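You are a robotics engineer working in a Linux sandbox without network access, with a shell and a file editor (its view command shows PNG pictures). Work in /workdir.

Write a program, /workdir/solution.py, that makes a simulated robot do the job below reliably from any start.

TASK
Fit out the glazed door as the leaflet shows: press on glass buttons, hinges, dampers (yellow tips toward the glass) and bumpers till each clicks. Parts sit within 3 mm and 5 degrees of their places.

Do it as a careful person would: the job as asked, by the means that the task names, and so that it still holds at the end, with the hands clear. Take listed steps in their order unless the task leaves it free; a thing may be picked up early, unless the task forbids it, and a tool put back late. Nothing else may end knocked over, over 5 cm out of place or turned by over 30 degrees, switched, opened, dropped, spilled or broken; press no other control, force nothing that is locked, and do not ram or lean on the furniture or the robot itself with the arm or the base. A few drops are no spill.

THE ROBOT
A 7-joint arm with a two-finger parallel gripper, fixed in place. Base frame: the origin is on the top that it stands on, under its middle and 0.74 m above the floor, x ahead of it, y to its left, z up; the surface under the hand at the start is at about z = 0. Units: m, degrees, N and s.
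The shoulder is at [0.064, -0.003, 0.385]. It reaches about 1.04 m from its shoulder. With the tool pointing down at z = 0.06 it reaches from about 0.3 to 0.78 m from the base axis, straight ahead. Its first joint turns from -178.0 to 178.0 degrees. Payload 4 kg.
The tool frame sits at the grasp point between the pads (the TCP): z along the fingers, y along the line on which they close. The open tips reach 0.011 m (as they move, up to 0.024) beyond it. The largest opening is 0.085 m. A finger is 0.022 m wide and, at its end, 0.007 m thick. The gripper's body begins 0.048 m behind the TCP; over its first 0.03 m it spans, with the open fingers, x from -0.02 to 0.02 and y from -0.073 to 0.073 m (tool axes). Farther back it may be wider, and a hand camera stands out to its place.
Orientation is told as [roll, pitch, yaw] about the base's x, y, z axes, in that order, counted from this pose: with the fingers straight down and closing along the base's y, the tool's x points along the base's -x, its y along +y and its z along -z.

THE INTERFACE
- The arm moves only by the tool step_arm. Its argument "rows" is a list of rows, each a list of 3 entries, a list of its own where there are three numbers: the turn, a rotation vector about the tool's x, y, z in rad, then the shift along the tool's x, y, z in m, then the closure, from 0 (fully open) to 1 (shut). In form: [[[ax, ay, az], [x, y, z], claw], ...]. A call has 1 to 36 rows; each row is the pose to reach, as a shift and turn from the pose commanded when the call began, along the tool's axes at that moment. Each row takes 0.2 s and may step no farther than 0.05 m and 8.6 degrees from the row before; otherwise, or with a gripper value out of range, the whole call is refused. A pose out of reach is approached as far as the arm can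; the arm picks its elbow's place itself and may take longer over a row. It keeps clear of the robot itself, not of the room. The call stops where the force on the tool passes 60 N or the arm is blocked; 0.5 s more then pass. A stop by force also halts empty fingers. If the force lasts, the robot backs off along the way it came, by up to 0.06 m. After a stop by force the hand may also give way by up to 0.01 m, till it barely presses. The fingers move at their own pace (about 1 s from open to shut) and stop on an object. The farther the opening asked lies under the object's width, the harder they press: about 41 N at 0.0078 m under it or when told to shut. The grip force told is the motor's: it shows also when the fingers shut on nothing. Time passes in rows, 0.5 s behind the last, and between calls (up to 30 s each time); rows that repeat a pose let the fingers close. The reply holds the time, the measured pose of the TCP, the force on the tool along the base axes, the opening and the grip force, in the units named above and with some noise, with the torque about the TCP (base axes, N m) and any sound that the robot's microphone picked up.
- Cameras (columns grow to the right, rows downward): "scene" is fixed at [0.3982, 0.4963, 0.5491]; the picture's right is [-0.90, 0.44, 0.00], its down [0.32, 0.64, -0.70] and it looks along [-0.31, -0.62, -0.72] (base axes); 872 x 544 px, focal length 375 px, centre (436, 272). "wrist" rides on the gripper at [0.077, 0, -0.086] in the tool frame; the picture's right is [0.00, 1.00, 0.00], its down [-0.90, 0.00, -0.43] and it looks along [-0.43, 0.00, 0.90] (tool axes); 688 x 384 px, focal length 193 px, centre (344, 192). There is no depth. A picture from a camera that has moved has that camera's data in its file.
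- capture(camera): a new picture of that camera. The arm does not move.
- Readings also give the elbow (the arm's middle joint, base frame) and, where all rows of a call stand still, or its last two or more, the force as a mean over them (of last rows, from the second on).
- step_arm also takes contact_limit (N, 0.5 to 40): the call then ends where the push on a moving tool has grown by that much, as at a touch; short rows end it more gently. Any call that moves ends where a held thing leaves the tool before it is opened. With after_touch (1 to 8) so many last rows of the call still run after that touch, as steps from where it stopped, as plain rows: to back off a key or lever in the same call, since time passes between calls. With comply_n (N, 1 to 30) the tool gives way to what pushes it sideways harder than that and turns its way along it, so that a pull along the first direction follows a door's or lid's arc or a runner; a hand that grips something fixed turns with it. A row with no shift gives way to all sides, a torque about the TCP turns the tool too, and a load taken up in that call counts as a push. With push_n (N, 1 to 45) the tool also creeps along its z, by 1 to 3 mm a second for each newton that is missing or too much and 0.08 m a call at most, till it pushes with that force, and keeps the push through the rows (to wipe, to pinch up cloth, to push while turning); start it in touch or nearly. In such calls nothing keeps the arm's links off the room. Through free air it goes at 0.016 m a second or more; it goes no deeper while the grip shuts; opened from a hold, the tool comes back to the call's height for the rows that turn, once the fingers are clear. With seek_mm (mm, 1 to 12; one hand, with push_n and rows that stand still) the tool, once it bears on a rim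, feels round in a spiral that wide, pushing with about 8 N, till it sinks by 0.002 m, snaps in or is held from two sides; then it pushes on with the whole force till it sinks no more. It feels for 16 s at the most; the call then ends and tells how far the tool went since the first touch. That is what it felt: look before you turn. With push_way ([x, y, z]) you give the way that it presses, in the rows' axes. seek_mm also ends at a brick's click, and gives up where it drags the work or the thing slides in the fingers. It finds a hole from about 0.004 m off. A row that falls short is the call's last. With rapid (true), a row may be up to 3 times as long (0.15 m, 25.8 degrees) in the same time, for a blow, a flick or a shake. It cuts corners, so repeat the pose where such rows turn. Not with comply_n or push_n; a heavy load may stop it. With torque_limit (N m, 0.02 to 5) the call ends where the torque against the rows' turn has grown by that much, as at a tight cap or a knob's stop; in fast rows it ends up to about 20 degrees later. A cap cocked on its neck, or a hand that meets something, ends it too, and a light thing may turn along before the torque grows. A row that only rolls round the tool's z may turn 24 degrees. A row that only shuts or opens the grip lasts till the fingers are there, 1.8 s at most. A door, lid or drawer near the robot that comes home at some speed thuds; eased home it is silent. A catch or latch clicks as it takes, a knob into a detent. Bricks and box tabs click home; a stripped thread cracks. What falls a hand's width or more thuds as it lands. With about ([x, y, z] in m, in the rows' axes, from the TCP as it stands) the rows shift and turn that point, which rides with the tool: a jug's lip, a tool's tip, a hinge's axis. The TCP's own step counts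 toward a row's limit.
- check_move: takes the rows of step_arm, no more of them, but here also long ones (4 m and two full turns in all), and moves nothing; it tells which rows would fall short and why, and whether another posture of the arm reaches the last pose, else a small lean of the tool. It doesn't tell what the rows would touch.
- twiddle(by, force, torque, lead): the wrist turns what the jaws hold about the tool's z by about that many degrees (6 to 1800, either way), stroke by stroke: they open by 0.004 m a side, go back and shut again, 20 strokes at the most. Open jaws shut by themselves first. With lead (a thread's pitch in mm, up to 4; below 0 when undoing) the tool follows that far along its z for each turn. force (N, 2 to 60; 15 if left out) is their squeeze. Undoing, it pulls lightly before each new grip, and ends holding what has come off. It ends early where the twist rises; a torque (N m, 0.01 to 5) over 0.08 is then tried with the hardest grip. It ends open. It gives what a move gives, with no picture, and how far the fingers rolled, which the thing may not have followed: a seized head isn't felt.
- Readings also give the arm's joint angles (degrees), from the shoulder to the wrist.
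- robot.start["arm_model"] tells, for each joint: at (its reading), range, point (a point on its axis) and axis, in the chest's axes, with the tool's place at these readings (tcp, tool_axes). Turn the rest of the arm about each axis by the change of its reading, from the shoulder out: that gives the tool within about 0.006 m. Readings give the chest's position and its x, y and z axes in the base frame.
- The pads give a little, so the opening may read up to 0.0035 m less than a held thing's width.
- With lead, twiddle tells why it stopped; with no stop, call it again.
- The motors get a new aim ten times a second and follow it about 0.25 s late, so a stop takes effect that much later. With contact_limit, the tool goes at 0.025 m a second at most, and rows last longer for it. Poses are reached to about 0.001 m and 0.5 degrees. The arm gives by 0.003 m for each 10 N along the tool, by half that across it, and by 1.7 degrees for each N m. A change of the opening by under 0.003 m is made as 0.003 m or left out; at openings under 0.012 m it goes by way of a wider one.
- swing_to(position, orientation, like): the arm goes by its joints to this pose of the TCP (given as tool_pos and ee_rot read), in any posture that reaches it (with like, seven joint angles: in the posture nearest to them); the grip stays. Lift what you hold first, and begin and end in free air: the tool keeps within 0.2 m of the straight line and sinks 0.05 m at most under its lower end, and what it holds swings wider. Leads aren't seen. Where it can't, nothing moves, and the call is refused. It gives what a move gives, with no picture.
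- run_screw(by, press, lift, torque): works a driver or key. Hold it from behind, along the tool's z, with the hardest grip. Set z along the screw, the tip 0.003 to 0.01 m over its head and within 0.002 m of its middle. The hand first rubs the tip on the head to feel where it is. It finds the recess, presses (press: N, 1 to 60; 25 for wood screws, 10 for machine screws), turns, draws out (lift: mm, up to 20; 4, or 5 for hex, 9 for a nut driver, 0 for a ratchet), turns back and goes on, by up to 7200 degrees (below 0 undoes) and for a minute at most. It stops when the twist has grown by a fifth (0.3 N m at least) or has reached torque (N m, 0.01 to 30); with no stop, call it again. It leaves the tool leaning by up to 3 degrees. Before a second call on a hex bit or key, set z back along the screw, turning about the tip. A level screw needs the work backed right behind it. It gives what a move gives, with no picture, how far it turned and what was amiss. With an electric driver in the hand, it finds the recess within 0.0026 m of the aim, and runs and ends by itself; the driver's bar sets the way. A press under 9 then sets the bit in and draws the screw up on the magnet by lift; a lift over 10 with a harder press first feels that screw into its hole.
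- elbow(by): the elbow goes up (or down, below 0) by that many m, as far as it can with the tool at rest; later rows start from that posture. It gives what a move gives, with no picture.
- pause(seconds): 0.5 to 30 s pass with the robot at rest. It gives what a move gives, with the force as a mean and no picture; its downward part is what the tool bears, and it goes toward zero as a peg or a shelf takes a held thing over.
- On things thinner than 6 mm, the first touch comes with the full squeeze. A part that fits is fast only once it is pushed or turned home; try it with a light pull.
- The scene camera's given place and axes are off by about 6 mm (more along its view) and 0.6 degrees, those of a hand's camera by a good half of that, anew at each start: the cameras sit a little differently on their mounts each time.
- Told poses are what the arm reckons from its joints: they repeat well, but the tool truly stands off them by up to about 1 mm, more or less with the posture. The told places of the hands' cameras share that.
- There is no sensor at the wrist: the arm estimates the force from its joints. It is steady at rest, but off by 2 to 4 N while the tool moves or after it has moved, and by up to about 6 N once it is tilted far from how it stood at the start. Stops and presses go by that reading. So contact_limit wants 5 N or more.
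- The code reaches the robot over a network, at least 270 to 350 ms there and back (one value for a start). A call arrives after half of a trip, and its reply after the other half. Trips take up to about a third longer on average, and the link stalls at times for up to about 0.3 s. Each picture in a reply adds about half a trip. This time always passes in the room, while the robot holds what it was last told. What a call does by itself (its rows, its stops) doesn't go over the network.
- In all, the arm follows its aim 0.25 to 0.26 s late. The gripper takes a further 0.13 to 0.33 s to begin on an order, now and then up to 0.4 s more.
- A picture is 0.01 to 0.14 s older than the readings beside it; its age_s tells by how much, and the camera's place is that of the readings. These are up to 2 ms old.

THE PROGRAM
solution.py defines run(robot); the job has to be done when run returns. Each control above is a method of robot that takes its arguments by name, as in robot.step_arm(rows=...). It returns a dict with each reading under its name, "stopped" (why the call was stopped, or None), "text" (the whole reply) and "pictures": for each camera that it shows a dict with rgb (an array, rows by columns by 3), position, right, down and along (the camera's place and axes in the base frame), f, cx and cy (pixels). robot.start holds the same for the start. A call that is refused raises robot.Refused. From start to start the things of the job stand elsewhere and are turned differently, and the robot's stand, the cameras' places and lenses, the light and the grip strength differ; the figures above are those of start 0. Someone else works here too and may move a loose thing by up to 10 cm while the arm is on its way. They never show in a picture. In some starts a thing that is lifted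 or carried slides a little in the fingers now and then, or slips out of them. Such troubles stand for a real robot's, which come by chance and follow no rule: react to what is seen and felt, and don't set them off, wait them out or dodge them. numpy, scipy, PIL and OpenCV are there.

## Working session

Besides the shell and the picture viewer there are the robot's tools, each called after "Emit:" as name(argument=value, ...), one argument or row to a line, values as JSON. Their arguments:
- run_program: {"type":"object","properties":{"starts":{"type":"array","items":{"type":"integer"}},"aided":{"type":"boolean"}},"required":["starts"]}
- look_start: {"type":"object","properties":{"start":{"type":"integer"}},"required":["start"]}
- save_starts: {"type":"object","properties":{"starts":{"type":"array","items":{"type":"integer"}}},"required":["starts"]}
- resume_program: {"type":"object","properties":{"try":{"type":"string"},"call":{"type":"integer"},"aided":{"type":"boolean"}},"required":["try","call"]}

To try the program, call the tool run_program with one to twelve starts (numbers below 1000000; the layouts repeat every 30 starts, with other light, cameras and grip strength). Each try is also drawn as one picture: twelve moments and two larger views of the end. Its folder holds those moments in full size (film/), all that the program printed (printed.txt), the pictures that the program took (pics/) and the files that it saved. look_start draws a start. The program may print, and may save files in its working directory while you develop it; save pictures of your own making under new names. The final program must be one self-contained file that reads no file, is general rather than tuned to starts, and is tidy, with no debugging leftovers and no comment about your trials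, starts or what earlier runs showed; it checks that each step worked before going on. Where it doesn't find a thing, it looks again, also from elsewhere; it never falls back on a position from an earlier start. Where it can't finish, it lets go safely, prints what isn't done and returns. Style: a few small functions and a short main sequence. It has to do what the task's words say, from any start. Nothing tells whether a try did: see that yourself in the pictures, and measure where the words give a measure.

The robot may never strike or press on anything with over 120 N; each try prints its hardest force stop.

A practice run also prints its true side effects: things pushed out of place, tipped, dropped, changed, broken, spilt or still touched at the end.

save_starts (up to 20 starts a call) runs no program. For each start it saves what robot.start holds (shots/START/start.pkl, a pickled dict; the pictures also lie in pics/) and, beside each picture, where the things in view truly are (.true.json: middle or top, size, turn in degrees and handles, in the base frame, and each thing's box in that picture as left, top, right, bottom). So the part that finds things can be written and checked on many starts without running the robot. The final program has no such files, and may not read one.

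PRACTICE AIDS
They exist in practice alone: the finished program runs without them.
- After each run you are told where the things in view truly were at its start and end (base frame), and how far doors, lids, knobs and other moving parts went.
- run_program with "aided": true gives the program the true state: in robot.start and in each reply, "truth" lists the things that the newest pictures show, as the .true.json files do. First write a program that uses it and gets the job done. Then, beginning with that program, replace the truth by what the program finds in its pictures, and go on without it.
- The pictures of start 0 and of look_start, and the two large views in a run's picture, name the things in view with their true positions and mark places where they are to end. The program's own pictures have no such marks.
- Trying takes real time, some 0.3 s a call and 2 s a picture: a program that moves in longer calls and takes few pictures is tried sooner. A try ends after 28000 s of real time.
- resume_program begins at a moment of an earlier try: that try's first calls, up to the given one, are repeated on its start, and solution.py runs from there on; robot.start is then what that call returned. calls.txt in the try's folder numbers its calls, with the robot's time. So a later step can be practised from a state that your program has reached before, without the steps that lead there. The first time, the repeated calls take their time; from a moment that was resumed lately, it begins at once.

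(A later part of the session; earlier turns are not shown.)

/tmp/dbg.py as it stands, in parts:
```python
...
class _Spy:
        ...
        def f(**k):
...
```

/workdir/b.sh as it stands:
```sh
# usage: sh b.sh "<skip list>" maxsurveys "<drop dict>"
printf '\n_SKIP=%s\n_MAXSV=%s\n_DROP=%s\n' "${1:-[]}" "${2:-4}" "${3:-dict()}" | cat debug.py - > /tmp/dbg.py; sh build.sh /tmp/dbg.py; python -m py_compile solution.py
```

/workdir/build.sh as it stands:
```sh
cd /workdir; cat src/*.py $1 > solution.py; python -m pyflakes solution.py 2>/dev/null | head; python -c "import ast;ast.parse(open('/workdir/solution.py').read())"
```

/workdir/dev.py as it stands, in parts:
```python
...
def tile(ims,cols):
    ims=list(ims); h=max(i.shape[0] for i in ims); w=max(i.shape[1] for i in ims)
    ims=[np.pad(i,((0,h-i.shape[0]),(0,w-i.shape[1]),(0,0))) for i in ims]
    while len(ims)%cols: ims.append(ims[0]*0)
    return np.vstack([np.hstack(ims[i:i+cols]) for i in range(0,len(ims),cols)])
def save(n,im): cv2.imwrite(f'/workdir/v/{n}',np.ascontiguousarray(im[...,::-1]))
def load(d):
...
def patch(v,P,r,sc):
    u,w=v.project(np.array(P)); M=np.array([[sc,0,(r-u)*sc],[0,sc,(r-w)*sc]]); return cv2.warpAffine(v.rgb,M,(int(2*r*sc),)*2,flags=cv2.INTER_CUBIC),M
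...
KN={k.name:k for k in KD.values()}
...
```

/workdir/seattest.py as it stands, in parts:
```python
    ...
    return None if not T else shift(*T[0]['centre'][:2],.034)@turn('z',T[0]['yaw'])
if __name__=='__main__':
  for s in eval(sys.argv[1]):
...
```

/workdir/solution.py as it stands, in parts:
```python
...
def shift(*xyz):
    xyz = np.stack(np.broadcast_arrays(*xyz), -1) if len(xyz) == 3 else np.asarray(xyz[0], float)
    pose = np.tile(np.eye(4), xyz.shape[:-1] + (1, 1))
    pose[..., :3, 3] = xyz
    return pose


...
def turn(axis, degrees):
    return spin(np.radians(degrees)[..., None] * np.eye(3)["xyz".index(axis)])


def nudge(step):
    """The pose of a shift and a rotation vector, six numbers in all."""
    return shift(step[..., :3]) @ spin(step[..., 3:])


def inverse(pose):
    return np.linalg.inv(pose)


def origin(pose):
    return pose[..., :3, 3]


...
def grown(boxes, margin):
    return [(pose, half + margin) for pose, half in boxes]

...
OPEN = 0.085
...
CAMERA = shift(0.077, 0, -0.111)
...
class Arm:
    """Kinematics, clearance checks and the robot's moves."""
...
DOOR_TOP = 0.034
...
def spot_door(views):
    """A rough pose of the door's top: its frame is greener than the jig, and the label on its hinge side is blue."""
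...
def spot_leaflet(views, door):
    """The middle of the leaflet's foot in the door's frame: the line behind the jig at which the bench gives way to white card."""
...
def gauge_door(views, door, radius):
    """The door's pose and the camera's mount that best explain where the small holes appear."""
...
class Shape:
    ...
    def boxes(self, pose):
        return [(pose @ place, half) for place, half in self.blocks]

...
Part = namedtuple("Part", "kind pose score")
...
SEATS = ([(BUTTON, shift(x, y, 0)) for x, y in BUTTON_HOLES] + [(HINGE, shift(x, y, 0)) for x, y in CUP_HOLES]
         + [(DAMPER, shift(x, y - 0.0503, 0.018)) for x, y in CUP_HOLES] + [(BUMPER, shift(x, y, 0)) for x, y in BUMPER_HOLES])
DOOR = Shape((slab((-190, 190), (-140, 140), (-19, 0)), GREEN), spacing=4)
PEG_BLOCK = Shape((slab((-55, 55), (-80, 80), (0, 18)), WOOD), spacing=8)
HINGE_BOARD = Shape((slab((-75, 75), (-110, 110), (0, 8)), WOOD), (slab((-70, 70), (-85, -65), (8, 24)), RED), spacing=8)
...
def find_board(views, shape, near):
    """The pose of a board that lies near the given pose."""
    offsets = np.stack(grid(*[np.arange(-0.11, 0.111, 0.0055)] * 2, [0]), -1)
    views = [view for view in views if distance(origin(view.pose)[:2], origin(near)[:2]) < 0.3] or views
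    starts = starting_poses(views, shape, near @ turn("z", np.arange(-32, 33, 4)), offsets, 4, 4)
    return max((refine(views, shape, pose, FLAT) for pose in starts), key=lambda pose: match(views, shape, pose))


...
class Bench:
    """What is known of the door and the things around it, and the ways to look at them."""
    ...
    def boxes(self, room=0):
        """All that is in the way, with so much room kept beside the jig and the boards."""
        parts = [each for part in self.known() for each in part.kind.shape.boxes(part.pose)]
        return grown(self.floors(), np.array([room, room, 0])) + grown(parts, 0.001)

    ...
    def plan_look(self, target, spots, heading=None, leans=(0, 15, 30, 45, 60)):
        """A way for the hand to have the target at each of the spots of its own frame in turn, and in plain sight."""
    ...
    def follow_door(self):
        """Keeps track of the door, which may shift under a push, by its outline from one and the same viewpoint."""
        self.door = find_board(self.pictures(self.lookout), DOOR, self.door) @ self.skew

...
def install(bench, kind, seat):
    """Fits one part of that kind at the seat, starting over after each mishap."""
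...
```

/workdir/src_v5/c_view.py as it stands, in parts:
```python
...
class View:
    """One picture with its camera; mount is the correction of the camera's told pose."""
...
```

View /workdir/runs/050_start65/film.png

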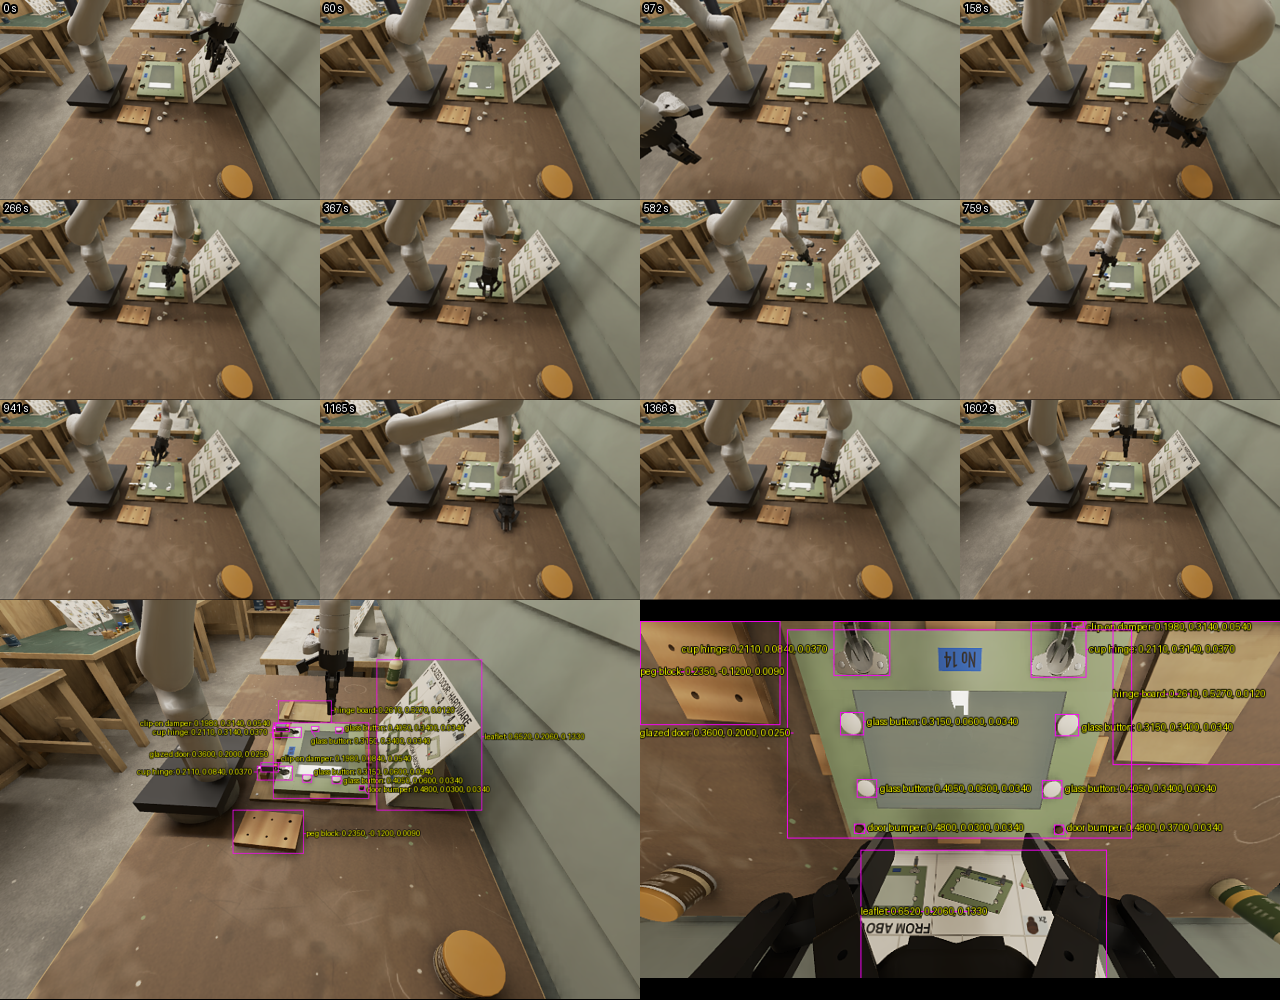

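Emit:
run_program(
  starts=[66,67,68,69,70,71,72,73,74,75,76,77],
  aided=false,
)

```text
start 66: the simulator could not run this start; take another

start 67: the program ran to its end; ended at 1435 s after 699 calls; force stops 0; side effects: none; picture: runs/051_start67/film.png
truly, at the start (base frame, m): glass button middle [0.132, -0.304, 0.01], turned 162.0 degrees; glass button middle [0.492, -0.279, 0.01], turned 123.0 degrees; glass button middle [0.192, -0.236, 0.01], turned 14.0 degrees; glass button middle [0.413, -0.396, 0.01], turned -117.0 degrees; cup hinge middle [0.249, 0.421, 0.011], turned -78.0 degrees; cup hinge middle [0.189, 0.28, 0.023], turned -82.0 degrees; clip-on damper middle [0.399, 0.408, 0.01], turned 18.0 degrees; clip-on damper middle [0.394, 0.298, 0.01], turned 157.0 degrees; door bumper middle [0.283, -0.463, 0.007], turned 151.0 degrees; door bumper middle [0.07, -0.236, 0.007], turned 106.0 degrees; leaflet middle [0.658, -0.025, 0.133], turned -89.0 degrees; glazed door middle [0.36, 0.0, 0.025], turned -90.0 degrees
truly, at the end (base frame, m): glass button middle [0.315, -0.14, 0.034], turned -153.0 degrees; glass button middle [0.405, 0.14, 0.034], turned -135.0 degrees; glass button middle [0.405, -0.14, 0.034], turned 63.0 degrees; glass button middle [0.315, 0.14, 0.034], turned 50.0 degrees; cup hinge middle [0.211, 0.115, 0.037], turned -90.0 degrees; cup hinge middle [0.211, -0.115, 0.037], turned -90.0 degrees; clip-on damper middle [0.198, 0.115, 0.054], turned -90.0 degrees; clip-on damper middle [0.198, -0.115, 0.054], turned -90.0 degrees; door bumper middle [0.48, 0.17, 0.034], turned -153.0 degrees; door bumper middle [0.48, -0.17, 0.034], turned 159.0 degrees; glazed door middle [0.36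, 0.0, 0.025], turned -90.0 degrees; leaflet middle [0.658, -0.025, 0.133], turned -89.0 degrees; peg block middle [0.285, -0.325, 0.009], turned -90.0 degrees; hinge board middle [0.224, 0.325, 0.012], turned -82.0 degrees

start 68: the simulator could not run this start; take another

start 69: the program ran to its end; ended at 1397 s after 725 calls; force stops 0; side effects: none; picture: runs/051_start69/film.png
truly, at the start (base frame, m): glass button middle [0.421, -0.363, 0.01], turned 74.0 degrees; glass button middle [0.387, -0.575, 0.01], turned 79.0 degrees; glass button middle [0.072, -0.408, 0.01], turned -74.0 degrees; glass button middle [0.476, -0.49, 0.01], turned 14.0 degrees; cup hinge middle [0.148, 0.344, 0.013], turned 64.0 degrees; cup hinge middle [0.34, 0.245, 0.019], turned 86.0 degrees; clip-on damper middle [0.524, 0.2, 0.01], turned -8.0 degrees; clip-on damper middle [0.434, 0.185, 0.01], turned 149.0 degrees; door bumper middle [0.323, -0.354, 0.007], turned -118.0 degrees; door bumper middle [0.164, -0.491, 0.007], turned -174.0 degrees; leaflet middle [0.661, -0.135, 0.133], turned -88.0 degrees; glazed door middle [0.36, -0.1, 0.025], turned -90.0 degrees
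truly, at the end (base frame, m): glass button middle [0.405, 0.041, 0.034], turned -151.0 degrees; glass button middle [0.315, -0.239, 0.034], turned 153.0 degrees; glass button middle [0.315, 0.041, 0.034], turned 16.0 degrees; glass button middle [0.405, -0.239, 0.034], turned 78.0 degrees; cup hinge middle [0.211, -0.214, 0.037], turned -90.0 degrees; cup hinge middle [0.212, 0.016, 0.037], turned -90.0 degrees; clip-on damper middle [0.197, -0.214, 0.054], turned -90.0 degrees; clip-on damper middle [0.198, 0.016, 0.054], turned -90.0 degrees; door bumper middle [0.481, 0.07, 0.034], turned -121.0 degrees; door bumper middle [0.48, -0.27, 0.034], turned -38.0 degrees; glazed door middle [0.36, -0.099, 0.025], turned -90.0 degrees; leaflet middle [0.661, -0.135, 0.133], turned -88.0 degrees; peg block middle [0.285, -0.425, 0.009], turned -90.0 degrees; hinge board middle [0.283, 0.26, 0.012], turned -99.0 degrees

start 70: the simulator could not run this start; take another

start 71: the program ran to its end; ended at 1645 s after 792 calls; force stops 0; side effects: none; picture: runs/051_start71/film.png
truly, at the start (base frame, m): glass button middle [0.746, -0.32, 0.01], turned 113.0 degrees; glass button middle [0.481, -0.347, 0.01], turned 124.0 degrees; glass button middle [0.418, -0.255, 0.01], turned 59.0 degrees; glass button middle [0.598, -0.152, 0.01], turned 116.0 degrees; cup hinge middle [0.047, 0.301, 0.011], turned -170.0 degrees; cup hinge middle [0.175, 0.17, 0.023], turned -45.0 degrees; clip-on damper middle [0.383, 0.298, 0.01], turned -108.0 degrees; clip-on damper middle [0.336, 0.433, 0.01], turned -47.0 degrees; door bumper middle [0.693, -0.345, 0.007], turned 120.0 degrees; door bumper middle [0.729, -0.067, 0.007], turned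 -135.0 degrees; glazed door middle [0.467, 0.043, 0.025], turned -45.0 degrees; peg block middle [0.644, -0.24, 0.009], turned -45.0 degrees
truly, at the end (base frame, m): glass button middle [0.597, -0.025, 0.034], turned 148.0 degrees; glass button middle [0.533, -0.088, 0.034], turned 171.0 degrees; glass button middle [0.335, 0.109, 0.034], turned 138.0 degrees; glass button middle [0.399, 0.173, 0.034], turned 55.0 degrees; cup hinge middle [0.442, -0.144, 0.037], turned -45.0 degrees; cup hinge middle [0.279, 0.018, 0.037], turned -45.0 degrees; clip-on damper middle [0.27, 0.009, 0.054], turned -46.0 degrees; clip-on damper middle [0.433, -0.154, 0.054], turned -45.0 degrees; door bumper middle [0.671, 0.007, 0.034], turned 170.0 degrees; door bumper middle [0.43, 0.247, 0.034], turned 161.0 degrees; glazed door middle [0.466, 0.042, 0.025], turned -45.0 degrees; leaflet middle [0.638, 0.282, 0.133], turned -46.0 degrees; peg block middle [0.644, -0.24, 0.009], turned -45.0 degrees; hinge board middle [0.177, 0.226, 0.012], turned -45.0 degrees
Trying again with a damper: the damper is no longer where it was.
Trying again with a damper: the part has left the fingers.

start 72: the program ran to its end; ended at 1813 s after 846 calls; force stops 0; side effects: none; picture: runs/051_start72/film.png
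truly, at the start (base frame, m): glass button middle [0.247, -0.625, 0.01], turned 169.0 degrees; glass button middle [0.416, -0.527, 0.01], turned 17.0 degrees; glass button middle [0.404, -0.405, 0.01], turned 30.0 degrees; glass button middle [0.213, -0.388, 0.01], turned -136.0 degrees; cup hinge middle [0.213, 0.323, 0.011], turned -112.0 degrees; cup hinge middle [0.171, 0.116, 0.023], turned -88.0 degrees; clip-on damper middle [0.543, 0.12, 0.01], turned 162.0 degrees; clip-on damper middle [0.319, 0.288, 0.01], turned 19.0 degrees; door bumper middle [0.167, -0.506, 0.007], turned 83.0 degrees; door bumper middle [0.119, -0.368, 0.007], turned 30.0 degrees; peg block middle [0.285, -0.475, 0.009], turned -90.0 degrees; glazed door middle [0.36, -0.15, 0.025], turned -90.0 degrees
truly, at the end (base frame, m): glass button middle [0.404, -0.01, 0.034], turned -56.0 degrees; glass button middle [0.314, -0.29, 0.034], turned -31.0 degrees; glass button middle [0.314, -0.01, 0.034], turned -178.0 degrees; glass button middle [0.404, -0.29, 0.034], turned -94.0 degrees; cup hinge middle [0.21, -0.264, 0.037], turned -90.0 degrees; cup hinge middle [0.211, -0.034, 0.037], turned -90.0 degrees; clip-on damper middle [0.196, -0.264, 0.054], turned -90.0 degrees; clip-on damper middle [0.197, -0.034, 0.054], turned -90.0 degrees; door bumper middle [0.479, -0.32, 0.034], turned -55.0 degrees; door bumper middle [0.479, 0.02, 0.034], turned -96.0 degrees; glazed door middle [0.359, -0.15, 0.025], turned -90.0 degrees; leaflet middle [0.667, -0.235, 0.133], turned -91.0 degrees; peg block middle [0.285, -0.475, 0.009], turned -90.0 degrees; hinge board middle [0.211, 0.156, 0.012], turned -88.0 degrees
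Trying again with a hinge: the part has left the fingers.
Trying again with a bumper: the part has left the fingers.
Trying again with a bumper: the part has left the fingers.

start 73: the program ran to its end; ended at 1459 s after 702 calls; force stops 0; side effects: none; picture: runs/051_start73/film.png
truly, at the start (base frame, m): glass button middle [0.352, -0.233, 0.01], turned -21.0 degrees; glass button middle [0.434, -0.423, 0.01], turned 111.0 degrees; glass button middle [0.406, -0.243, 0.01], turned -179.0 degrees; glass button middle [0.27, -0.222, 0.008], turned 25.0 degrees; cup hinge middle [0.212, 0.446, 0.011], turned -15.0 degrees; cup hinge middle [0.164, 0.269, 0.023], turned -78.0 degrees; clip-on damper middle [0.419, 0.478, 0.01], turned -163.0 degrees; clip-on damper middle [0.396, 0.373, 0.01], turned -45.0 degrees; door bumper middle [0.545, -0.238, 0.007], turned 85.0 degrees; door bumper middle [0.122, -0.254, 0.007], turned 41.0 degrees; leaflet middle [0.654, 0.039, 0.133], turned -92.0 degrees; glazed door middle [0.36, 0.0, 0.025], turned -90.0 degrees; wood glue bottle middle [0.665, 0.62, 0.093], turned -100.0 degrees
truly, at the end (base frame, m): glass button middle [0.406, 0.141, 0.034], turned 88.0 degrees; glass button middle [0.405, -0.139, 0.034], turned 142.0 degrees; glass button middle [0.315, -0.139, 0.034], turned -102.0 degrees; glass button middle [0.316, 0.141, 0.034], turned -21.0 degrees; cup hinge middle [0.212, 0.116, 0.037], turned -91.0 degrees; cup hinge middle [0.211, -0.114, 0.037], turned -90.0 degrees; clip-on damper middle [0.197, -0.113, 0.054], turned -90.0 degrees; clip-on damper middle [0.198, 0.117, 0.054], turned -90.0 degrees; door bumper middle [0.48, -0.17, 0.034], turned 34.0 degrees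; door bumper middle [0.481, 0.17, 0.034], turned 117.0 degrees; glazed door middle [0.36, 0.001, 0.025], turned -90.0 degrees; leaflet middle [0.654, 0.039, 0.133], turned -92.0 degrees; peg block middle [0.285, -0.325, 0.009], turned -90.0 degrees

start 74: the program did not end by itself; ended at 188 s after 93 calls; force stops 0; side effects: none; picture: runs/051_start74/film.png
truly, at the start (base frame, m): glass button middle [0.1, -0.34, 0.01], turned -25.0 degrees; glass button middle [0.473, -0.512, 0.01], turned -3.0 degrees; glass button middle [0.161, -0.424, 0.01], turned 90.0 degrees; glass button middle [0.379, -0.557, 0.01], turned 76.0 degrees; cup hinge middle [0.23, 0.313, 0.011], turned -68.0 degrees; cup hinge middle [0.459, 0.279, 0.011], turned -87.0 degrees; clip-on damper middle [0.502, 0.089, 0.01], turned 130.0 degrees; clip-on damper middle [0.335, 0.091, 0.01], turned 73.0 degrees; door bumper middle [0.459, -0.406, 0.007], turned -149.0 degrees; door bumper middle [0.091, -0.442, 0.007], turned 36.0 degrees; peg block middle [0.285, -0.475, 0.009], turned -90.0 degrees; glazed door middle [0.36, -0.15, 0.025], turned -90.0 degrees; leaflet middle [0.652, -0.169, 0.133], turned -90.0 degrees
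truly, at the end (base frame, m): glass button middle [0.1, -0.34, 0.01], turned -25.0 degrees; glass button middle [0.473, -0.512, 0.01], turned -3.0 degrees; glass button middle [0.161, -0.424, 0.01], turned 90.0 degrees; glass button middle [0.379, -0.557, 0.01], turned 76.0 degrees; cup hinge middle [0.23, 0.313, 0.011], turned -68.0 degrees; cup hinge middle [0.459, 0.279, 0.011], turned -87.0 degrees; clip-on damper middle [0.502, 0.089, 0.01], turned 130.0 degrees; clip-on damper middle [0.335, 0.091, 0.01], turned 73.0 degrees; door bumper middle [0.459, -0.406, 0.007], turned -149.0 degrees; door bumper middle [0.091, -0.442, 0.007], turned 36.0 degrees; tub of wood filler middle [0.645, -0.75, 0.034], turned -77.0 degrees; peg block middle [0.285, -0.475, 0.009], turned -90.0 degrees; leaflet middle [0.652, -0.169, 0.133], turned -90.0 degrees

start 75: the simulator could not run this start; take another

start 76: the program did not end by itself; ended at 194 s after 98 calls; force stops 0; side effects: none; picture: runs/051_start76/film.png
truly, at the start (base frame, m): glass button middle [0.148, -0.47, 0.01], turned -178.0 degrees; glass button middle [0.449, -0.508, 0.01], turned 17.0 degrees; glass button middle [0.075, -0.453, 0.01], turned 91.0 degrees; glass button middle [0.123, -0.326, 0.01], turned 134.0 degrees; cup hinge middle [0.188, 0.383, 0.011], turned -37.0 degrees; cup hinge middle [0.23, 0.18, 0.023], turned -87.0 degrees; clip-on damper middle [0.422, 0.345, 0.01], turned -20.0 degrees; clip-on damper middle [0.334, 0.213, 0.018], turned -173.0 degrees; leaflet middle [0.662, -0.097, 0.133], turned -92.0 degrees; glazed door middle [0.36, -0.1, 0.025], turned -90.0 degrees; peg block middle [0.277, -0.441, 0.009], turned -83.0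 degrees
truly, at the end (base frame, m): glass button middle [0.148, -0.47, 0.01], turned -178.0 degrees; glass button middle [0.449, -0.508, 0.01], turned 17.0 degrees; glass button middle [0.075, -0.453, 0.01], turned 91.0 degrees; glass button middle [0.123, -0.326, 0.01], turned 134.0 degrees; cup hinge middle [0.188, 0.383, 0.011], turned -37.0 degrees; cup hinge middle [0.23, 0.18, 0.023], turned -87.0 degrees; clip-on damper middle [0.422, 0.345, 0.01], turned -20.0 degrees; clip-on damper middle [0.334, 0.213, 0.018], turned -173.0 degrees; wood glue bottle middle [0.665, 0.52, 0.093], turned -100.0 degrees; hinge board middle [0.269, 0.221, 0.012], turned -87.0 degrees

start 77: the program ran to its end; ended at 6719 s after 3258 calls; force stops 0; side effects: none; picture: runs/051_start77/film.png
truly, at the start (base frame, m): glass button middle [0.635, -0.156, 0.01], turned -115.0 degrees; glass button middle [0.348, -0.16, 0.01], turned -22.0 degrees; glass button middle [0.413, -0.05, 0.008], turned 30.0 degrees; glass button middle [0.425, -0.268, 0.01], turned -133.0 degrees; cup hinge middle [0.105, 0.433, 0.014], turned -143.0 degrees; cup hinge middle [0.011, 0.292, 0.023], turned -48.0 degrees; clip-on damper middle [0.064, 0.364, 0.018], turned 77.0 degrees; clip-on damper middle [-0.089, 0.464, 0.01], turned 148.0 degrees; door bumper middle [0.535, 0.028, 0.007], turned -13.0 degrees; door bumper middle [0.615, -0.007, 0.007], turned 16.0 degrees; leaflet middle [0.558, 0.372, 0.133], turned -48.0 degrees; glazed door middle [0.325, 0.184, 0.025], turned -45.0 degrees; peg block middle [0.502, -0.099, 0.009], turned -45.0 degrees
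truly, at the end (base frame, m): glass button middle [0.391, 0.053, 0.034], turned -12.0 degrees; glass button middle [0.455, 0.116, 0.034], turned 67.0 degrees; glass button middle [0.193, 0.251, 0.034], turned 4.0 degrees; glass button middle [0.257, 0.315, 0.034], turned 68.0 degrees; cup hinge middle [0.137, 0.16, 0.037], turned -45.0 degrees; cup hinge middle [0.3, -0.003, 0.037], turned -45.0 degrees; clip-on damper middle [0.13, 0.153, 0.054], turned -44.0 degrees; clip-on damper middle [0.29, -0.012, 0.054], turned -45.0 degrees; door bumper middle [0.535, 0.028, 0.007], turned -13.0 degrees; door bumper middle [0.615, -0.007, 0.007], turned 16.0 degrees; leaflet middle [0.558, 0.372, 0.133], turned -48.0 degrees; glazed door middle [0.324, 0.184, 0.025], turned -45.0 degrees; hinge board middle [0.016, 0.348, 0.012], turned -48.0 degrees
Trying again with a damper: the damper did not go in.
Trying again with a damper: no damper was found.
Trying again with a damper: no damper was found.
Trying again with a damper: no damper was found.
Trying again with a damper: no damper was found.
Trying again with a damper: no damper was found.
Trying again with a damper: no damper was found.
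Trying again with a damper: no damper was found.
Trying again with a damper: no damper was found.
Trying again with a damper: no damper was found.
Trying again with a damper: no damper was found.
Trying again with a damper: no damper was found.
Trying again with a damper: no damper was found.
Trying again with a damper: no damper was found.
Trying again with a damper: no damper was found.
Trying again with a damper: no damper was found.
Trying again with a damper: no damper was found.
Trying again with a damper: no damper was found.
Trying again with a damper: no damper was found.
Stopped: a damper could not be fitted. Not fitted: damper, bumper, bumper.
```

View /workdir/runs/051_start77/film.png

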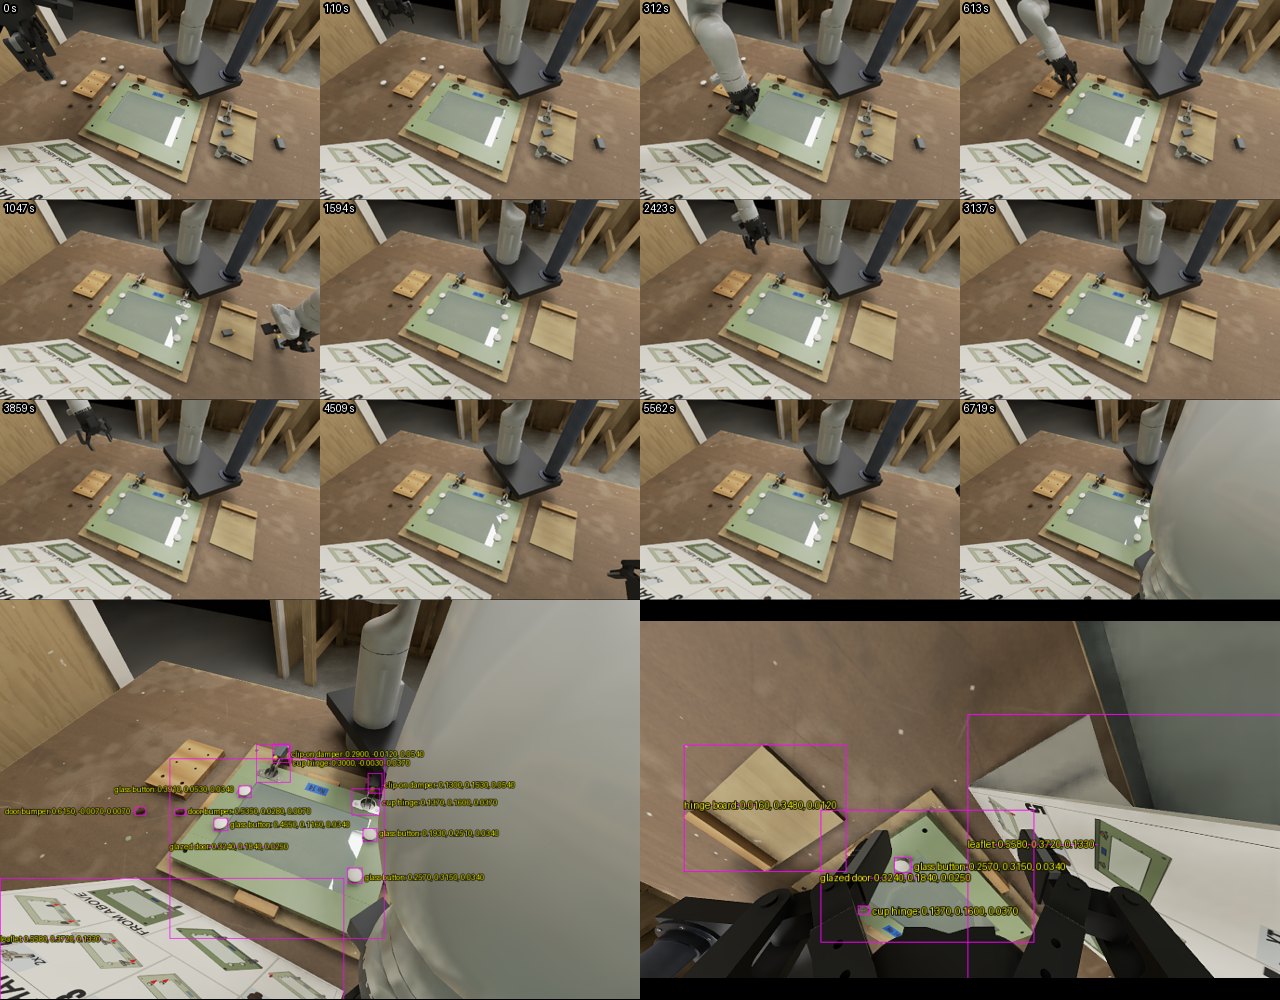

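```bash
cd /workdir; awk '$2>1040 && $2<1640' runs/051_start77/calls.txt | awk '{printf "%s:%s:%s ", $1,int($2),substr($4,1,4)} END{print ""}' | fold -w 220; cat rs.py
```

```text
510:1040:step 511:1041:capt 512:1046:step 513:1051:swin 514:1052:step 515:1053:capt 516:1056:step 517:1057:step 518:1058:step 519:1059:step 520:1061:step 521:1062:step 522:1064:step 523:1066:swin 524:1068:swin 525:1070:s
win 526:1073:swin 527:1074:swin 528:1075:step 529:1077:step 530:1078:step 531:1079:step 532:1081:step 533:1083:step 534:1085:step 535:1086:step 536:1089:swin 537:1091:step 538:1093:step 539:1093:capt 540:1098:swin 541:10
99:step 542:1100:capt 543:1102:step 544:1102:capt 545:1105:step 546:1105:capt 547:1114:step 548:1118:swin 549:1122:swin 550:1124:step 551:1124:capt 552:1127:step 553:1129:step 554:1130:step 555:1131:step 556:1133:step 55
7:1134:step 558:1136:step 559:1137:swin 560:1139:swin 561:1142:swin 562:1143:swin 563:1145:step 564:1146:step 565:1147:step 566:1149:step 567:1151:step 568:1153:step 569:1154:step 570:1156:step 571:1158:swin 572:1160:swi
n 573:1163:swin 574:1164:swin 575:1165:step 576:1166:step 577:1168:step 578:1169:step 579:1171:step 580:1173:step 581:1174:step 582:1180:swin 583:1182:step 584:1183:step 585:1183:capt 586:1186:step 587:1186:capt 588:1188
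:step 589:1189:capt 590:1199:step 591:1200:swin 592:1203:swin 593:1205:swin 594:1207:swin 595:1208:step 596:1208:capt 597:1211:step 598:1213:step 599:1214:step 600:1215:step 601:1217:step 602:1218:step 603:1220:step 604:
1221:swin 605:1224:swin 606:1227:swin 607:1228:swin 608:1229:step 609:1231:step 610:1233:step 611:1236:step 612:1237:step 613:1238:step 614:1239:step 615:1241:step 616:1242:step 617:1244:step 618:1246:step 619:1248:step 
620:1251:swin 621:1255:swin 622:1258:swin 623:1260:step 624:1262:step 625:1262:capt 626:1267:swin 627:1272:swin 628:1273:step 629:1273:capt 630:1276:step 631:1276:capt 632:1278:step 633:1278:capt 634:1292:swin 635:1294:s
win 636:1297:swin 637:1298:swin 638:1301:step 639:1302:step 640:1303:step 641:1305:step 642:1306:step 643:1307:step 644:1309:step 645:1311:step 646:1313:step 647:1317:step 648:1321:step 649:1324:step 650:1325:step 651:13
27:step 652:1329:swin 653:1331:swin 654:1333:swin 655:1335:step 656:1336:step 657:1337:capt 658:1339:step 659:1339:capt 660:1342:step 661:1342:capt 662:1351:swin 663:1354:swin 664:1355:swin 665:1357:step 666:1357:capt 66
7:1362:swin 668:1366:swin 669:1367:step 670:1368:capt 671:1371:swin 672:1372:step 673:1373:capt 674:1377:swin 675:1379:step 676:1379:capt 677:1391:swin 678:1392:step 679:1393:capt 680:1397:swin 681:1398:step 682:1398:cap
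t 683:1400:swin 684:1403:swin 685:1405:swin 686:1406:swin 687:1408:step 688:1408:capt 689:1414:swin 690:1418:swin 691:1421:swin 692:1425:swin 693:1427:step 694:1427:capt 695:1432:swin 696:1435:swin 697:1436:step 698:1437
:capt 699:1440:swin 700:1441:step 701:1442:capt 702:1447:swin 703:1451:swin 704:1452:step 705:1452:capt 706:1470:swin 707:1472:step 708:1472:capt 709:1476:swin 710:1477:step 711:1477:capt 712:1479:swin 713:1481:swin 714:
1483:swin 715:1484:swin 716:1486:step 717:1486:capt 718:1489:swin 719:1490:step 720:1491:capt 721:1494:swin 722:1497:swin 723:1498:step 724:1498:capt 725:1501:swin 726:1502:step 727:1503:capt 728:1506:swin 729:1507:step 
730:1508:capt 731:1510:swin 732:1512:swin 733:1515:swin 734:1516:swin 735:1517:step 736:1518:capt 737:1522:swin 738:1523:step 739:1523:capt 740:1526:swin 741:1528:step 742:1528:capt 743:1530:swin 744:1532:step 745:1532:c
apt 746:1534:swin 747:1536:swin 748:1538:swin 749:1539:swin 750:1540:step 751:1540:capt 752:1542:swin 753:1545:swin 754:1547:swin 755:1550:swin 756:1552:swin 757:1553:swin 758:1555:step 759:1555:capt 760:1560:swin 761:15
61:step 762:1561:capt 763:1566:swin 764:1567:step 765:1567:capt 766:1569:swin 767:1572:swin 768:1574:swin 769:1575:step 770:1576:capt 771:1580:swin 772:1582:step 773:1582:capt 774:1585:swin 775:1587:step 776:1587:capt 77
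7:1591:swin 778:1594:swin 779:1597:swin 780:1600:swin 781:1603:swin 782:1604:step 783:1605:capt 784:1610:swin 785:1614:swin 786:1618:swin 787:1621:swin 788:1623:step 789:1623:capt 790:1625:swin 791:1627:swin 792:1630:swi
n 793:1631:swin 794:1633:step 795:1633:capt 796:1635:swin 797:1637:swin 
from dev import *
# rs.py run done_count t : appends a resume of the bench state to the debug build
d,n,T=sys.argv[1],int(sys.argv[2]),float(sys.argv[3])
D=run_data(d); sv=[e for e in D['ev'] if e['what']=='survey'][0]
leaf=D['leaflet'] if 'leaflet' in D else spot_leaflet([D['view'](k) for k in range(6)],D['door'])
e=min([e for e in D['ev'] if e['what']=='seen'],key=lambda e:abs(e['t']-T))
left={k.name for k,_ in SEATS[n:]}
loose=[(e['kind'],e['pose'],1.0)]+[l for l in sv['loose'] if l[0] in left and l[0]!=e['kind']]
st=dict(door=D['door'].tolist(),mount=D['mount'].tolist(),leaflet=leaf.tolist(),boards=[(p.tolist(),h.tolist()) for p,h in sv['boards']],loose=[(k,p.tolist(),float(s)) for k,p,s in loose])
open('solution.py','a').write(f'''
_ST={st!r}
def _run(robot):
    b=Bench(Arm(robot)); A=np.array; K={{k.name:k for k,_ in SEATS}}
    b.door,b.mount,b.leaflet=A(_ST['door']),A(_ST['mount']),A(_ST['leaflet']); b.boards=[(A(p),A(h)) for p,h in _ST['boards']]
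    b.loose=[Part(K[k],A(p),s) for k,p,s in _ST['loose']]; b.done=SEATS[:{n}]; b.arm.clicks={n}
    b.lookout=b.plan_look(origin(b.door),[(0.02,0,0.15)],-b.door[:3,1]); b.arm.closure=0.1
    b.skew=inverse(find_board(b.pictures(b.lookout),DOOR,b.door))@b.door
    try:
        for kind,seat in SEATS[{n}:{sys.argv[4] if len(sys.argv)>4 else n+1}]: install(b,kind,seat)
    except Trouble as e: print('stopped',e)
''')
```

```bash
cd /workdir; cat > t.py <<'E'
from dev import *
d='runs/051_start77/pics/'
fs=sorted(glob.glob(d+'*_wrist.png'),key=lambda f:int(os.path.basename(f).split('_')[0]))
n=[int(os.path.basename(f).split('_')[0]) for f in fs]
print([k for k in n if 500<k<700]); print(open(fs[5][:-4]+'.json').read()[:600])
def V(k):
    j=json.load(open(f'{d}{k:03d}_wrist.json')); return j,cv2.imread(f'{d}{k:03d}_wrist.png')[...,::-1]
E
python t.py; cat runs/047_start17/log.txt | cut -c1-200
```

```text
[510, 514, 516, 518, 524, 536, 557, 560, 562, 564, 569, 593, 596, 599, 601, 606, 641, 643, 645, 652, 682, 686, 688, 690]
{"position": [0.3073, 0.3909, 0.1833], "right": [0.971, -0.1872, -0.149], "down": [-0.0594, -0.7919, 0.6077], "along": [-0.2317, -0.5812, -0.7801], "f": 192.6, "cx": 344.0, "cy": 192.0, "age_s": 0.015}
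[900 c11 r307] seen damper [0.064 0.364 0.019] tilt 0 score 0.62 err [-0.1  0.1  0.9] true tilt 0 yaw 77.0
[900 c11 r308]   plan seat inf room 0.004 0.25
[900 c11 r310]   plan seat inf room 0.0015 0.25
[900 c11 r311]   plan seat 6.6 room 0.004 0.25 leans 35 35 grip [ 0.  21.9  0.8]
[935 c26 r323]   held w 0.0224 top 0.103 err [ 0.1 -0.3  1.3] true tilt 3 yaw -45.0 my tilt 0
[943 c31 r327]   lowered [ 0.8 29.8  1.5 -0.1  0.2  0.2] None
[946 c32 r329]   slid in True [-0.1  0.5  0.8  0.1  0.2  0. ]
[954 c37 r336]   lowered [ 0.   0.1  0.7 -0.1  0.2 -0.1] None
[956 c38 r337]   push 22  F 22.8 w 0.0224   [-0.1  0.3 -0.5 -1.   0.2 -0.1]
[958 c39 r338]   open 8  F 0.8 w 0.0283   -5.5
[976 c46 r344]   door moved [-0.6  0.2 -0.1] [([-0.5, 0.4], -0.2)]
[994 c55 r351]   inspect 0.54 [ 0.8  0.4 -0.4  0.6 -0.2  0. ] err [-0.9  0.5 -0.4] true tilt 0 yaw -46.0
[994 c55 r364]   press at [ 3.7  9.9 21. ] lean 25
[1024 c63 r375]   lowered  None
[1026 c64 r376]   push 22  F 20.6 w 0.0   -8.4
[1028 c65 r378]   push 32  F 33.7 w 0.0  snap -0.8
[1031 c67 r380]   press True
[1043 c72 r385]   door moved [ 0.1  0.1 -0. ] [([-0.4, 0.4], -0.21)]
[1043 c72 r385] DONE damper
```

```bash
cd /workdir; cat > t.py <<'E'
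from dev import *
d='runs/051_start77/'
fs=sorted(glob.glob(d+'pics/*_wrist.png'),key=lambda f:int(os.path.basename(f).split('_')[0]))[1:]
caps=[int(l.split()[0]) for l in open(d+'calls.txt') if 'capture' in l]
print(len(fs),len(caps))
M=dict(zip(caps,fs))
def V(c):
    j=json.load(open(M[c][:-4]+'.json')); j['rgb']=cv2.imread(M[c])[...,::-1].copy(); return View({k:np.array(v) if isinstance(v,list) else v for k,v in j.items()})
if __name__=='__main__':
    ims=[]
    for c,P in [(542,(.064,.364,.018)),(551,(.064,.364,.018)),(585,(.064,.364,.018)),(596,(.064,.364,.018))]+[(c,(.13,.153,.054)) for c in (625,629,631,633,657,659,661,666)]:
        im,_=patch(V(c),P,60,2.7); cv2.putText(im,str(c),(3,14),0,.5,(255,255,0),1); ims.append(im)
    save('a.png',tile(ims,4))
E
python t.py
```

```text
709 709
```

View /workdir/v/a.png

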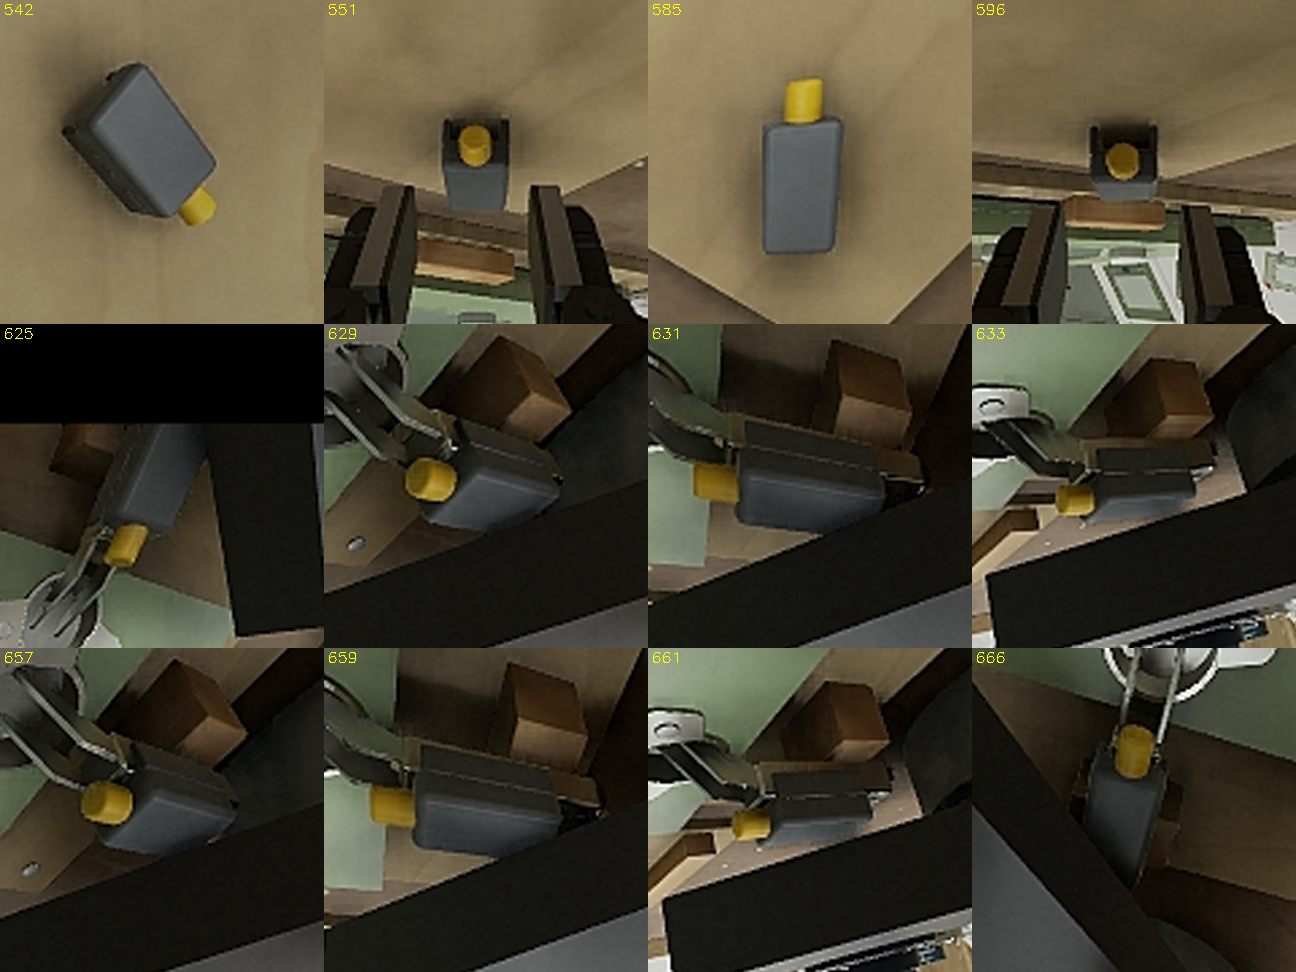

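```bash
cd /workdir; cat > rs2.py <<'E'
from dev import *
# rs2.py run done_count "kind x y z yaw;..." [end]: resume state from a clean run's pictures
d,n=f'runs/{sys.argv[1]}/',int(sys.argv[2])
fs=sorted(glob.glob(d+'pics/*_wrist.png'),key=lambda f:int(os.path.basename(f).split('_')[0]))[1:]
def V(f,mount=np.zeros(6)):
    j=json.load(open(f[:-4]+'.json')); j['rgb']=cv2.imread(f)[...,::-1].copy(); j={k:np.array(v) if isinstance(v,list) else v for k,v in j.items()}
    C=CAMERA.copy(); C[:3,:3]=Rotation.from_matrix(np.array([[0,1,0],[-.90,0,-.43],[-.43,0,.90]]).T).as_matrix()
    return View(j,mount,View(j).told@inverse(C),OPEN)
c=f'/tmp/st_{sys.argv[1]}.pkl'
if not os.path.exists(c):
    near=[V(f) for f in fs[:6]]; door=spot_door(near[:1]); door,mount=gauge_door(near,door,.014)
    for v in near: v.pose=v.told@nudge(mount)
    door,mount=gauge_door(near,door,.003); leaf=spot_leaflet(near,door); skew=inverse(find_board([V(fs[6],mount)],DOOR,door))@door
    views=[V(f,mount) for f in fs[7:22]]; boards=[]
    for shape,x in ((PEG_BLOCK,.325),(HINGE_BOARD,-.335)): boards+=grown(shape.boxes(find_board(views,shape,door@shift(x,-.075,-DOOR_TOP))),np.array([.001,.001,0]))
    pickle.dump((door,mount,leaf,skew,boards),open(c,'wb'))
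door,mount,leaf,skew,boards=pickle.load(open(c,'rb')); print(door,mount,[origin(b[0]) for b in boards])
loose=[]
for e in filter(None,sys.argv[3].split(';')):
    k,*x=e.split(); x=list(map(float,x)); K=[v for v in KN.values() if v.name.endswith(k)][0]
    loose.append((K.name,(shift(*x[:3])@turn('z',x[3])@shift(-K.shape.middle)).tolist(),1.0))
st=dict(door=door.tolist(),mount=mount.tolist(),leaflet=leaf.tolist(),skew=skew.tolist(),boards=[(p.tolist(),h.tolist()) for p,h in boards],loose=loose)
open('solution.py','a').write(f'''
_ST={st!r}
def _state(robot):
    b=Bench(Arm(robot)); A=np.array; K={{k.name:k for k,_ in SEATS}}
    b.door,b.mount,b.leaflet,b.skew=A(_ST['door']),A(_ST['mount']),A(_ST['leaflet']),A(_ST['skew']); b.boards=[(A(p),A(h)) for p,h in _ST['boards']]
    b.loose=[Part(K[k],A(p),s) for k,p,s in _ST['loose']]; b.done=SEATS[:{n}]; b.arm.clicks={n}
    b.lookout=b.plan_look(origin(b.door),[(0.02,0,0.15)],-b.door[:3,1]); b.arm.closure=0.1
    b.follow_door(); return b
def _run(robot):
    b=_state(robot)
    try:
        for kind,seat in SEATS[{n}:{sys.argv[4] if len(sys.argv)>4 else n+1}]: install(b,kind,seat)
    except Trouble as e: print('stopped',e)
''')
E
sh b.sh "[]" 0; OMP_NUM_THREADS=1 python rs2.py 051_start77 7 "damper 0.064 0.364 0.018 77"
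```

```text
[[ 0.707  0.707  0.     0.326]
 [-0.707  0.707  0.     0.184]
 [ 0.     0.     1.     0.033]
 [ 0.     0.     0.     1.   ]] [ 0.004  0.     0.002  0.003 -0.001  0.007] [array([ 0.502, -0.099,  0.008]), array([0.016, 0.349, 0.003]), array([-0.04 ,  0.298,  0.015])]
```

Emit:
resume_program(
  try="051_start77",
  call=539,
  aided=true,
)

```text
start 77: the program ran to its end; ended at 1499 s after 199 calls; force stops 0; side effects: none; picture: runs/052_start77/film.png
truly, at the start (base frame, m): glass button middle [0.635, -0.156, 0.01], turned -115.0 degrees; glass button middle [0.348, -0.16, 0.01], turned -22.0 degrees; glass button middle [0.413, -0.05, 0.008], turned 30.0 degrees; glass button middle [0.425, -0.268, 0.01], turned -133.0 degrees; cup hinge middle [0.105, 0.433, 0.014], turned -143.0 degrees; cup hinge middle [0.011, 0.292, 0.023], turned -48.0 degrees; clip-on damper middle [0.064, 0.364, 0.018], turned 77.0 degrees; clip-on damper middle [-0.089, 0.464, 0.01], turned 148.0 degrees; door bumper middle [0.535, 0.028, 0.007], turned -13.0 degrees; door bumper middle [0.615, -0.007, 0.007], turned 16.0 degrees; leaflet middle [0.558, 0.372, 0.133], turned -48.0 degrees; glazed door middle [0.325, 0.184, 0.025], turned -45.0 degrees; peg block middle [0.502, -0.099, 0.009], turned -45.0 degrees
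truly, at the end (base frame, m): glass button middle [0.391, 0.053, 0.034], turned -12.0 degrees; glass button middle [0.455, 0.116, 0.034], turned 67.0 degrees; glass button middle [0.194, 0.252, 0.034], turned 4.0 degrees; glass button middle [0.257, 0.315, 0.034], turned 68.0 degrees; cup hinge middle [0.137, 0.161, 0.037], turned -45.0 degrees; cup hinge middle [0.3, -0.003, 0.037], turned -45.0 degrees; clip-on damper middle [0.13, 0.153, 0.054], turned -45.0 degrees; door bumper middle [0.535, 0.028, 0.007], turned -13.0 degrees; door bumper middle [0.615, -0.007, 0.007], turned 16.0 degrees; glazed door middle [0.324, 0.184, 0.025], turned -45.0 degrees; hinge board middle [0.016, 0.348, 0.012], turned -48.0 degrees; peg block middle [0.502, -0.099, 0.009], turned -45.0 degrees
Trying again with a damper: the damper did not go in.
Trying again with a damper: survey budget.
Trying again with a damper: survey budget.
Trying again with a damper: survey budget.
Trying again with a damper: survey budget.
Trying again with a damper: survey budget.
Trying again with a damper: survey budget.
Trying again with a damper: survey budget.
Trying again with a damper: survey budget.
Trying again with a damper: survey budget.
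Trying again with a damper: survey budget.
Trying again with a damper: survey budget.
Trying again with a damper: survey budget.
Trying again with a damper: survey budget.
Trying again with a damper: survey budget.
Trying again with a damper: survey budget.
Trying again with a damper: survey budget.
Trying again with a damper: survey budget.
Trying again with a damper: survey budget.
stopped a damper could not be fitted
fitted 7 clicks 7 pops 0 real 553
```

```bash
cd /workdir; cut -c1-220 runs/052_start77/log.txt | head -50
```

```text
[1097 c4 r327]   door moved [-0.4  0.4 -0.5] [([0.7, -0.3], 0.49)]
[1109 c11 r334] seen damper [0.064 0.364 0.017] tilt 0 score 0.67 err [ 0.2  0.1 -0.8] true tilt 0 yaw 77.0
[1109 c11 r336]   plan seat inf room 0.004 0.25
[1109 c11 r338]   plan seat inf room 0.0015 0.25
[1109 c11 r340]   plan seat 5.2 room 0.004 0.25 leans 35 35 grip [ 0.  19.2  0.9]
[1145 c25 r352]   held w 0.0224 top 0.101 err [-2.  -2.4  7.7] true tilt 12 yaw -46.0 my tilt 0
[1149 c27 r354]   lowered [ 0.1 32.1  5.4 -0.4  0.1 -0.2] None
[1150 c28 r355]   push 14  F 9.1 w 0.0224   [ 0.  33.2 -0.7 -0.3  0.1 -0.2]
[1152 c30 r357]     step_arm heard None stopped stopped in row 9: the force on the tool changed by as much as was asked; the commanded pos w 0.0224
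[1154 c30 r357]   slid in False [ 0.3 14.3  3.   0.4  0.1 -0.3]
[1159 c33 r360]   ! insert the damper did not go in
[1174 c42 r366]   lowered [-192.1  109.8  -31.5   -0.3   -0.3  123.1] stopped in row 7: the force on
[1192 c53 r374] seen damper [0.063 0.364 0.017] tilt 0 score 0.74 err [-0.   0.3 -0.9] true tilt 0 yaw 75.0
[1192 c53 r375]   plan seat inf room 0.004 0.25
[1192 c53 r377]   plan seat inf room 0.0015 0.25
[1192 c53 r378]   plan seat 7.7 room 0.004 0.25 leans 50 50 grip [ 0.  16.1  3.2]
[1231 c72 r391]   held w 0.0224 top 0.095 err [-0.  -0.8  0.2] true tilt 4 yaw -46.0 my tilt 0
[1238 c77 r394]   lowered [ 0.4 29.8  2.7 -0.2  0.  -0.2] None
[1241 c78 r396]   slid in True [ 0.2  0.7  2.3 -0.2 -0.   0.4]
[1248 c83 r399]   lowered [ 0.2  0.2  2.4  0.1 -0.3 -0.1] None
[1250 c84 r400]   push 22  F 21.2 w 0.0224   [ 0.4  0.1 -0.3 -0.1 -0.3 -0.1]
[1251 c85 r401]   open 8  F 2.7 w 0.0281   -3.4
[1267 c92 r406]   door moved [-0.6 -1.1  0.3] [([0.5, 0.4], -0.23)]
[1284 c100 r412]   inspect 0.62 [-0.2  2.5 -0.9 -1.2 -1.3 -0.8] err [-1.8 -1.4 -0.1] true tilt 0 yaw -46.0
[1284 c100 r427]   press at [ 4.   6.5 20.4] lean 22
[1312 c107 r434]   lowered  None
[1314 c108 r434]   push 22  F 17.0 w 0.0   -12.1
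[1316 c109 r435]   push 32  F 32.0 w 0.0   -0.2
[1317 c110 r436]   push 40  F 38.0 w 0.0   -0.1
[1320 c111 r439]   rub [-0.193 -0.118  0.167] [5.3, 0.4, 32.7]  None
[1324 c112 r441]   rub [ 0.116  0.101 -0.002] [-2.6, -2.6, 28.8]  None
[1327 c113 r443]   rub [0.    0.055 0.067] [2.3, -2.0, 28.9]  None
[1330 c115 r444]   press True
[1345 c124 r458] seen damper [0.13  0.153 0.053] tilt 1 score 0.59 err [ 0.2  0.4 -1. ] true tilt 0 yaw -45.0
[1370 c137 r466]   scan 3
[1389 c147 r487] seen damper [0.131 0.153 0.053] tilt 3 score 0.56 err [ 0.7  0.5 -1.2] true tilt 0 yaw -45.0
[1499 c199 r530]   scan 11
[1499 c199 r553]   ! locate survey budget
[1499 c199 r553]   ! locate survey budget
[1499 c199 r553]   ! locate survey budget
[1499 c199 r553]   ! locate survey budget
[1499 c199 r553]   ! locate survey budget
[1499 c199 r553]   ! locate survey budget
[1499 c199 r553]   ! locate survey budget
[1499 c199 r553]   ! locate survey budget
[1499 c199 r553]   ! locate survey budget
[1499 c199 r553]   ! locate survey budget
[1499 c199 r553]   ! locate survey budget
[1499 c199 r553]   ! locate survey budget
[1499 c199 r553]   ! locate survey budget
```

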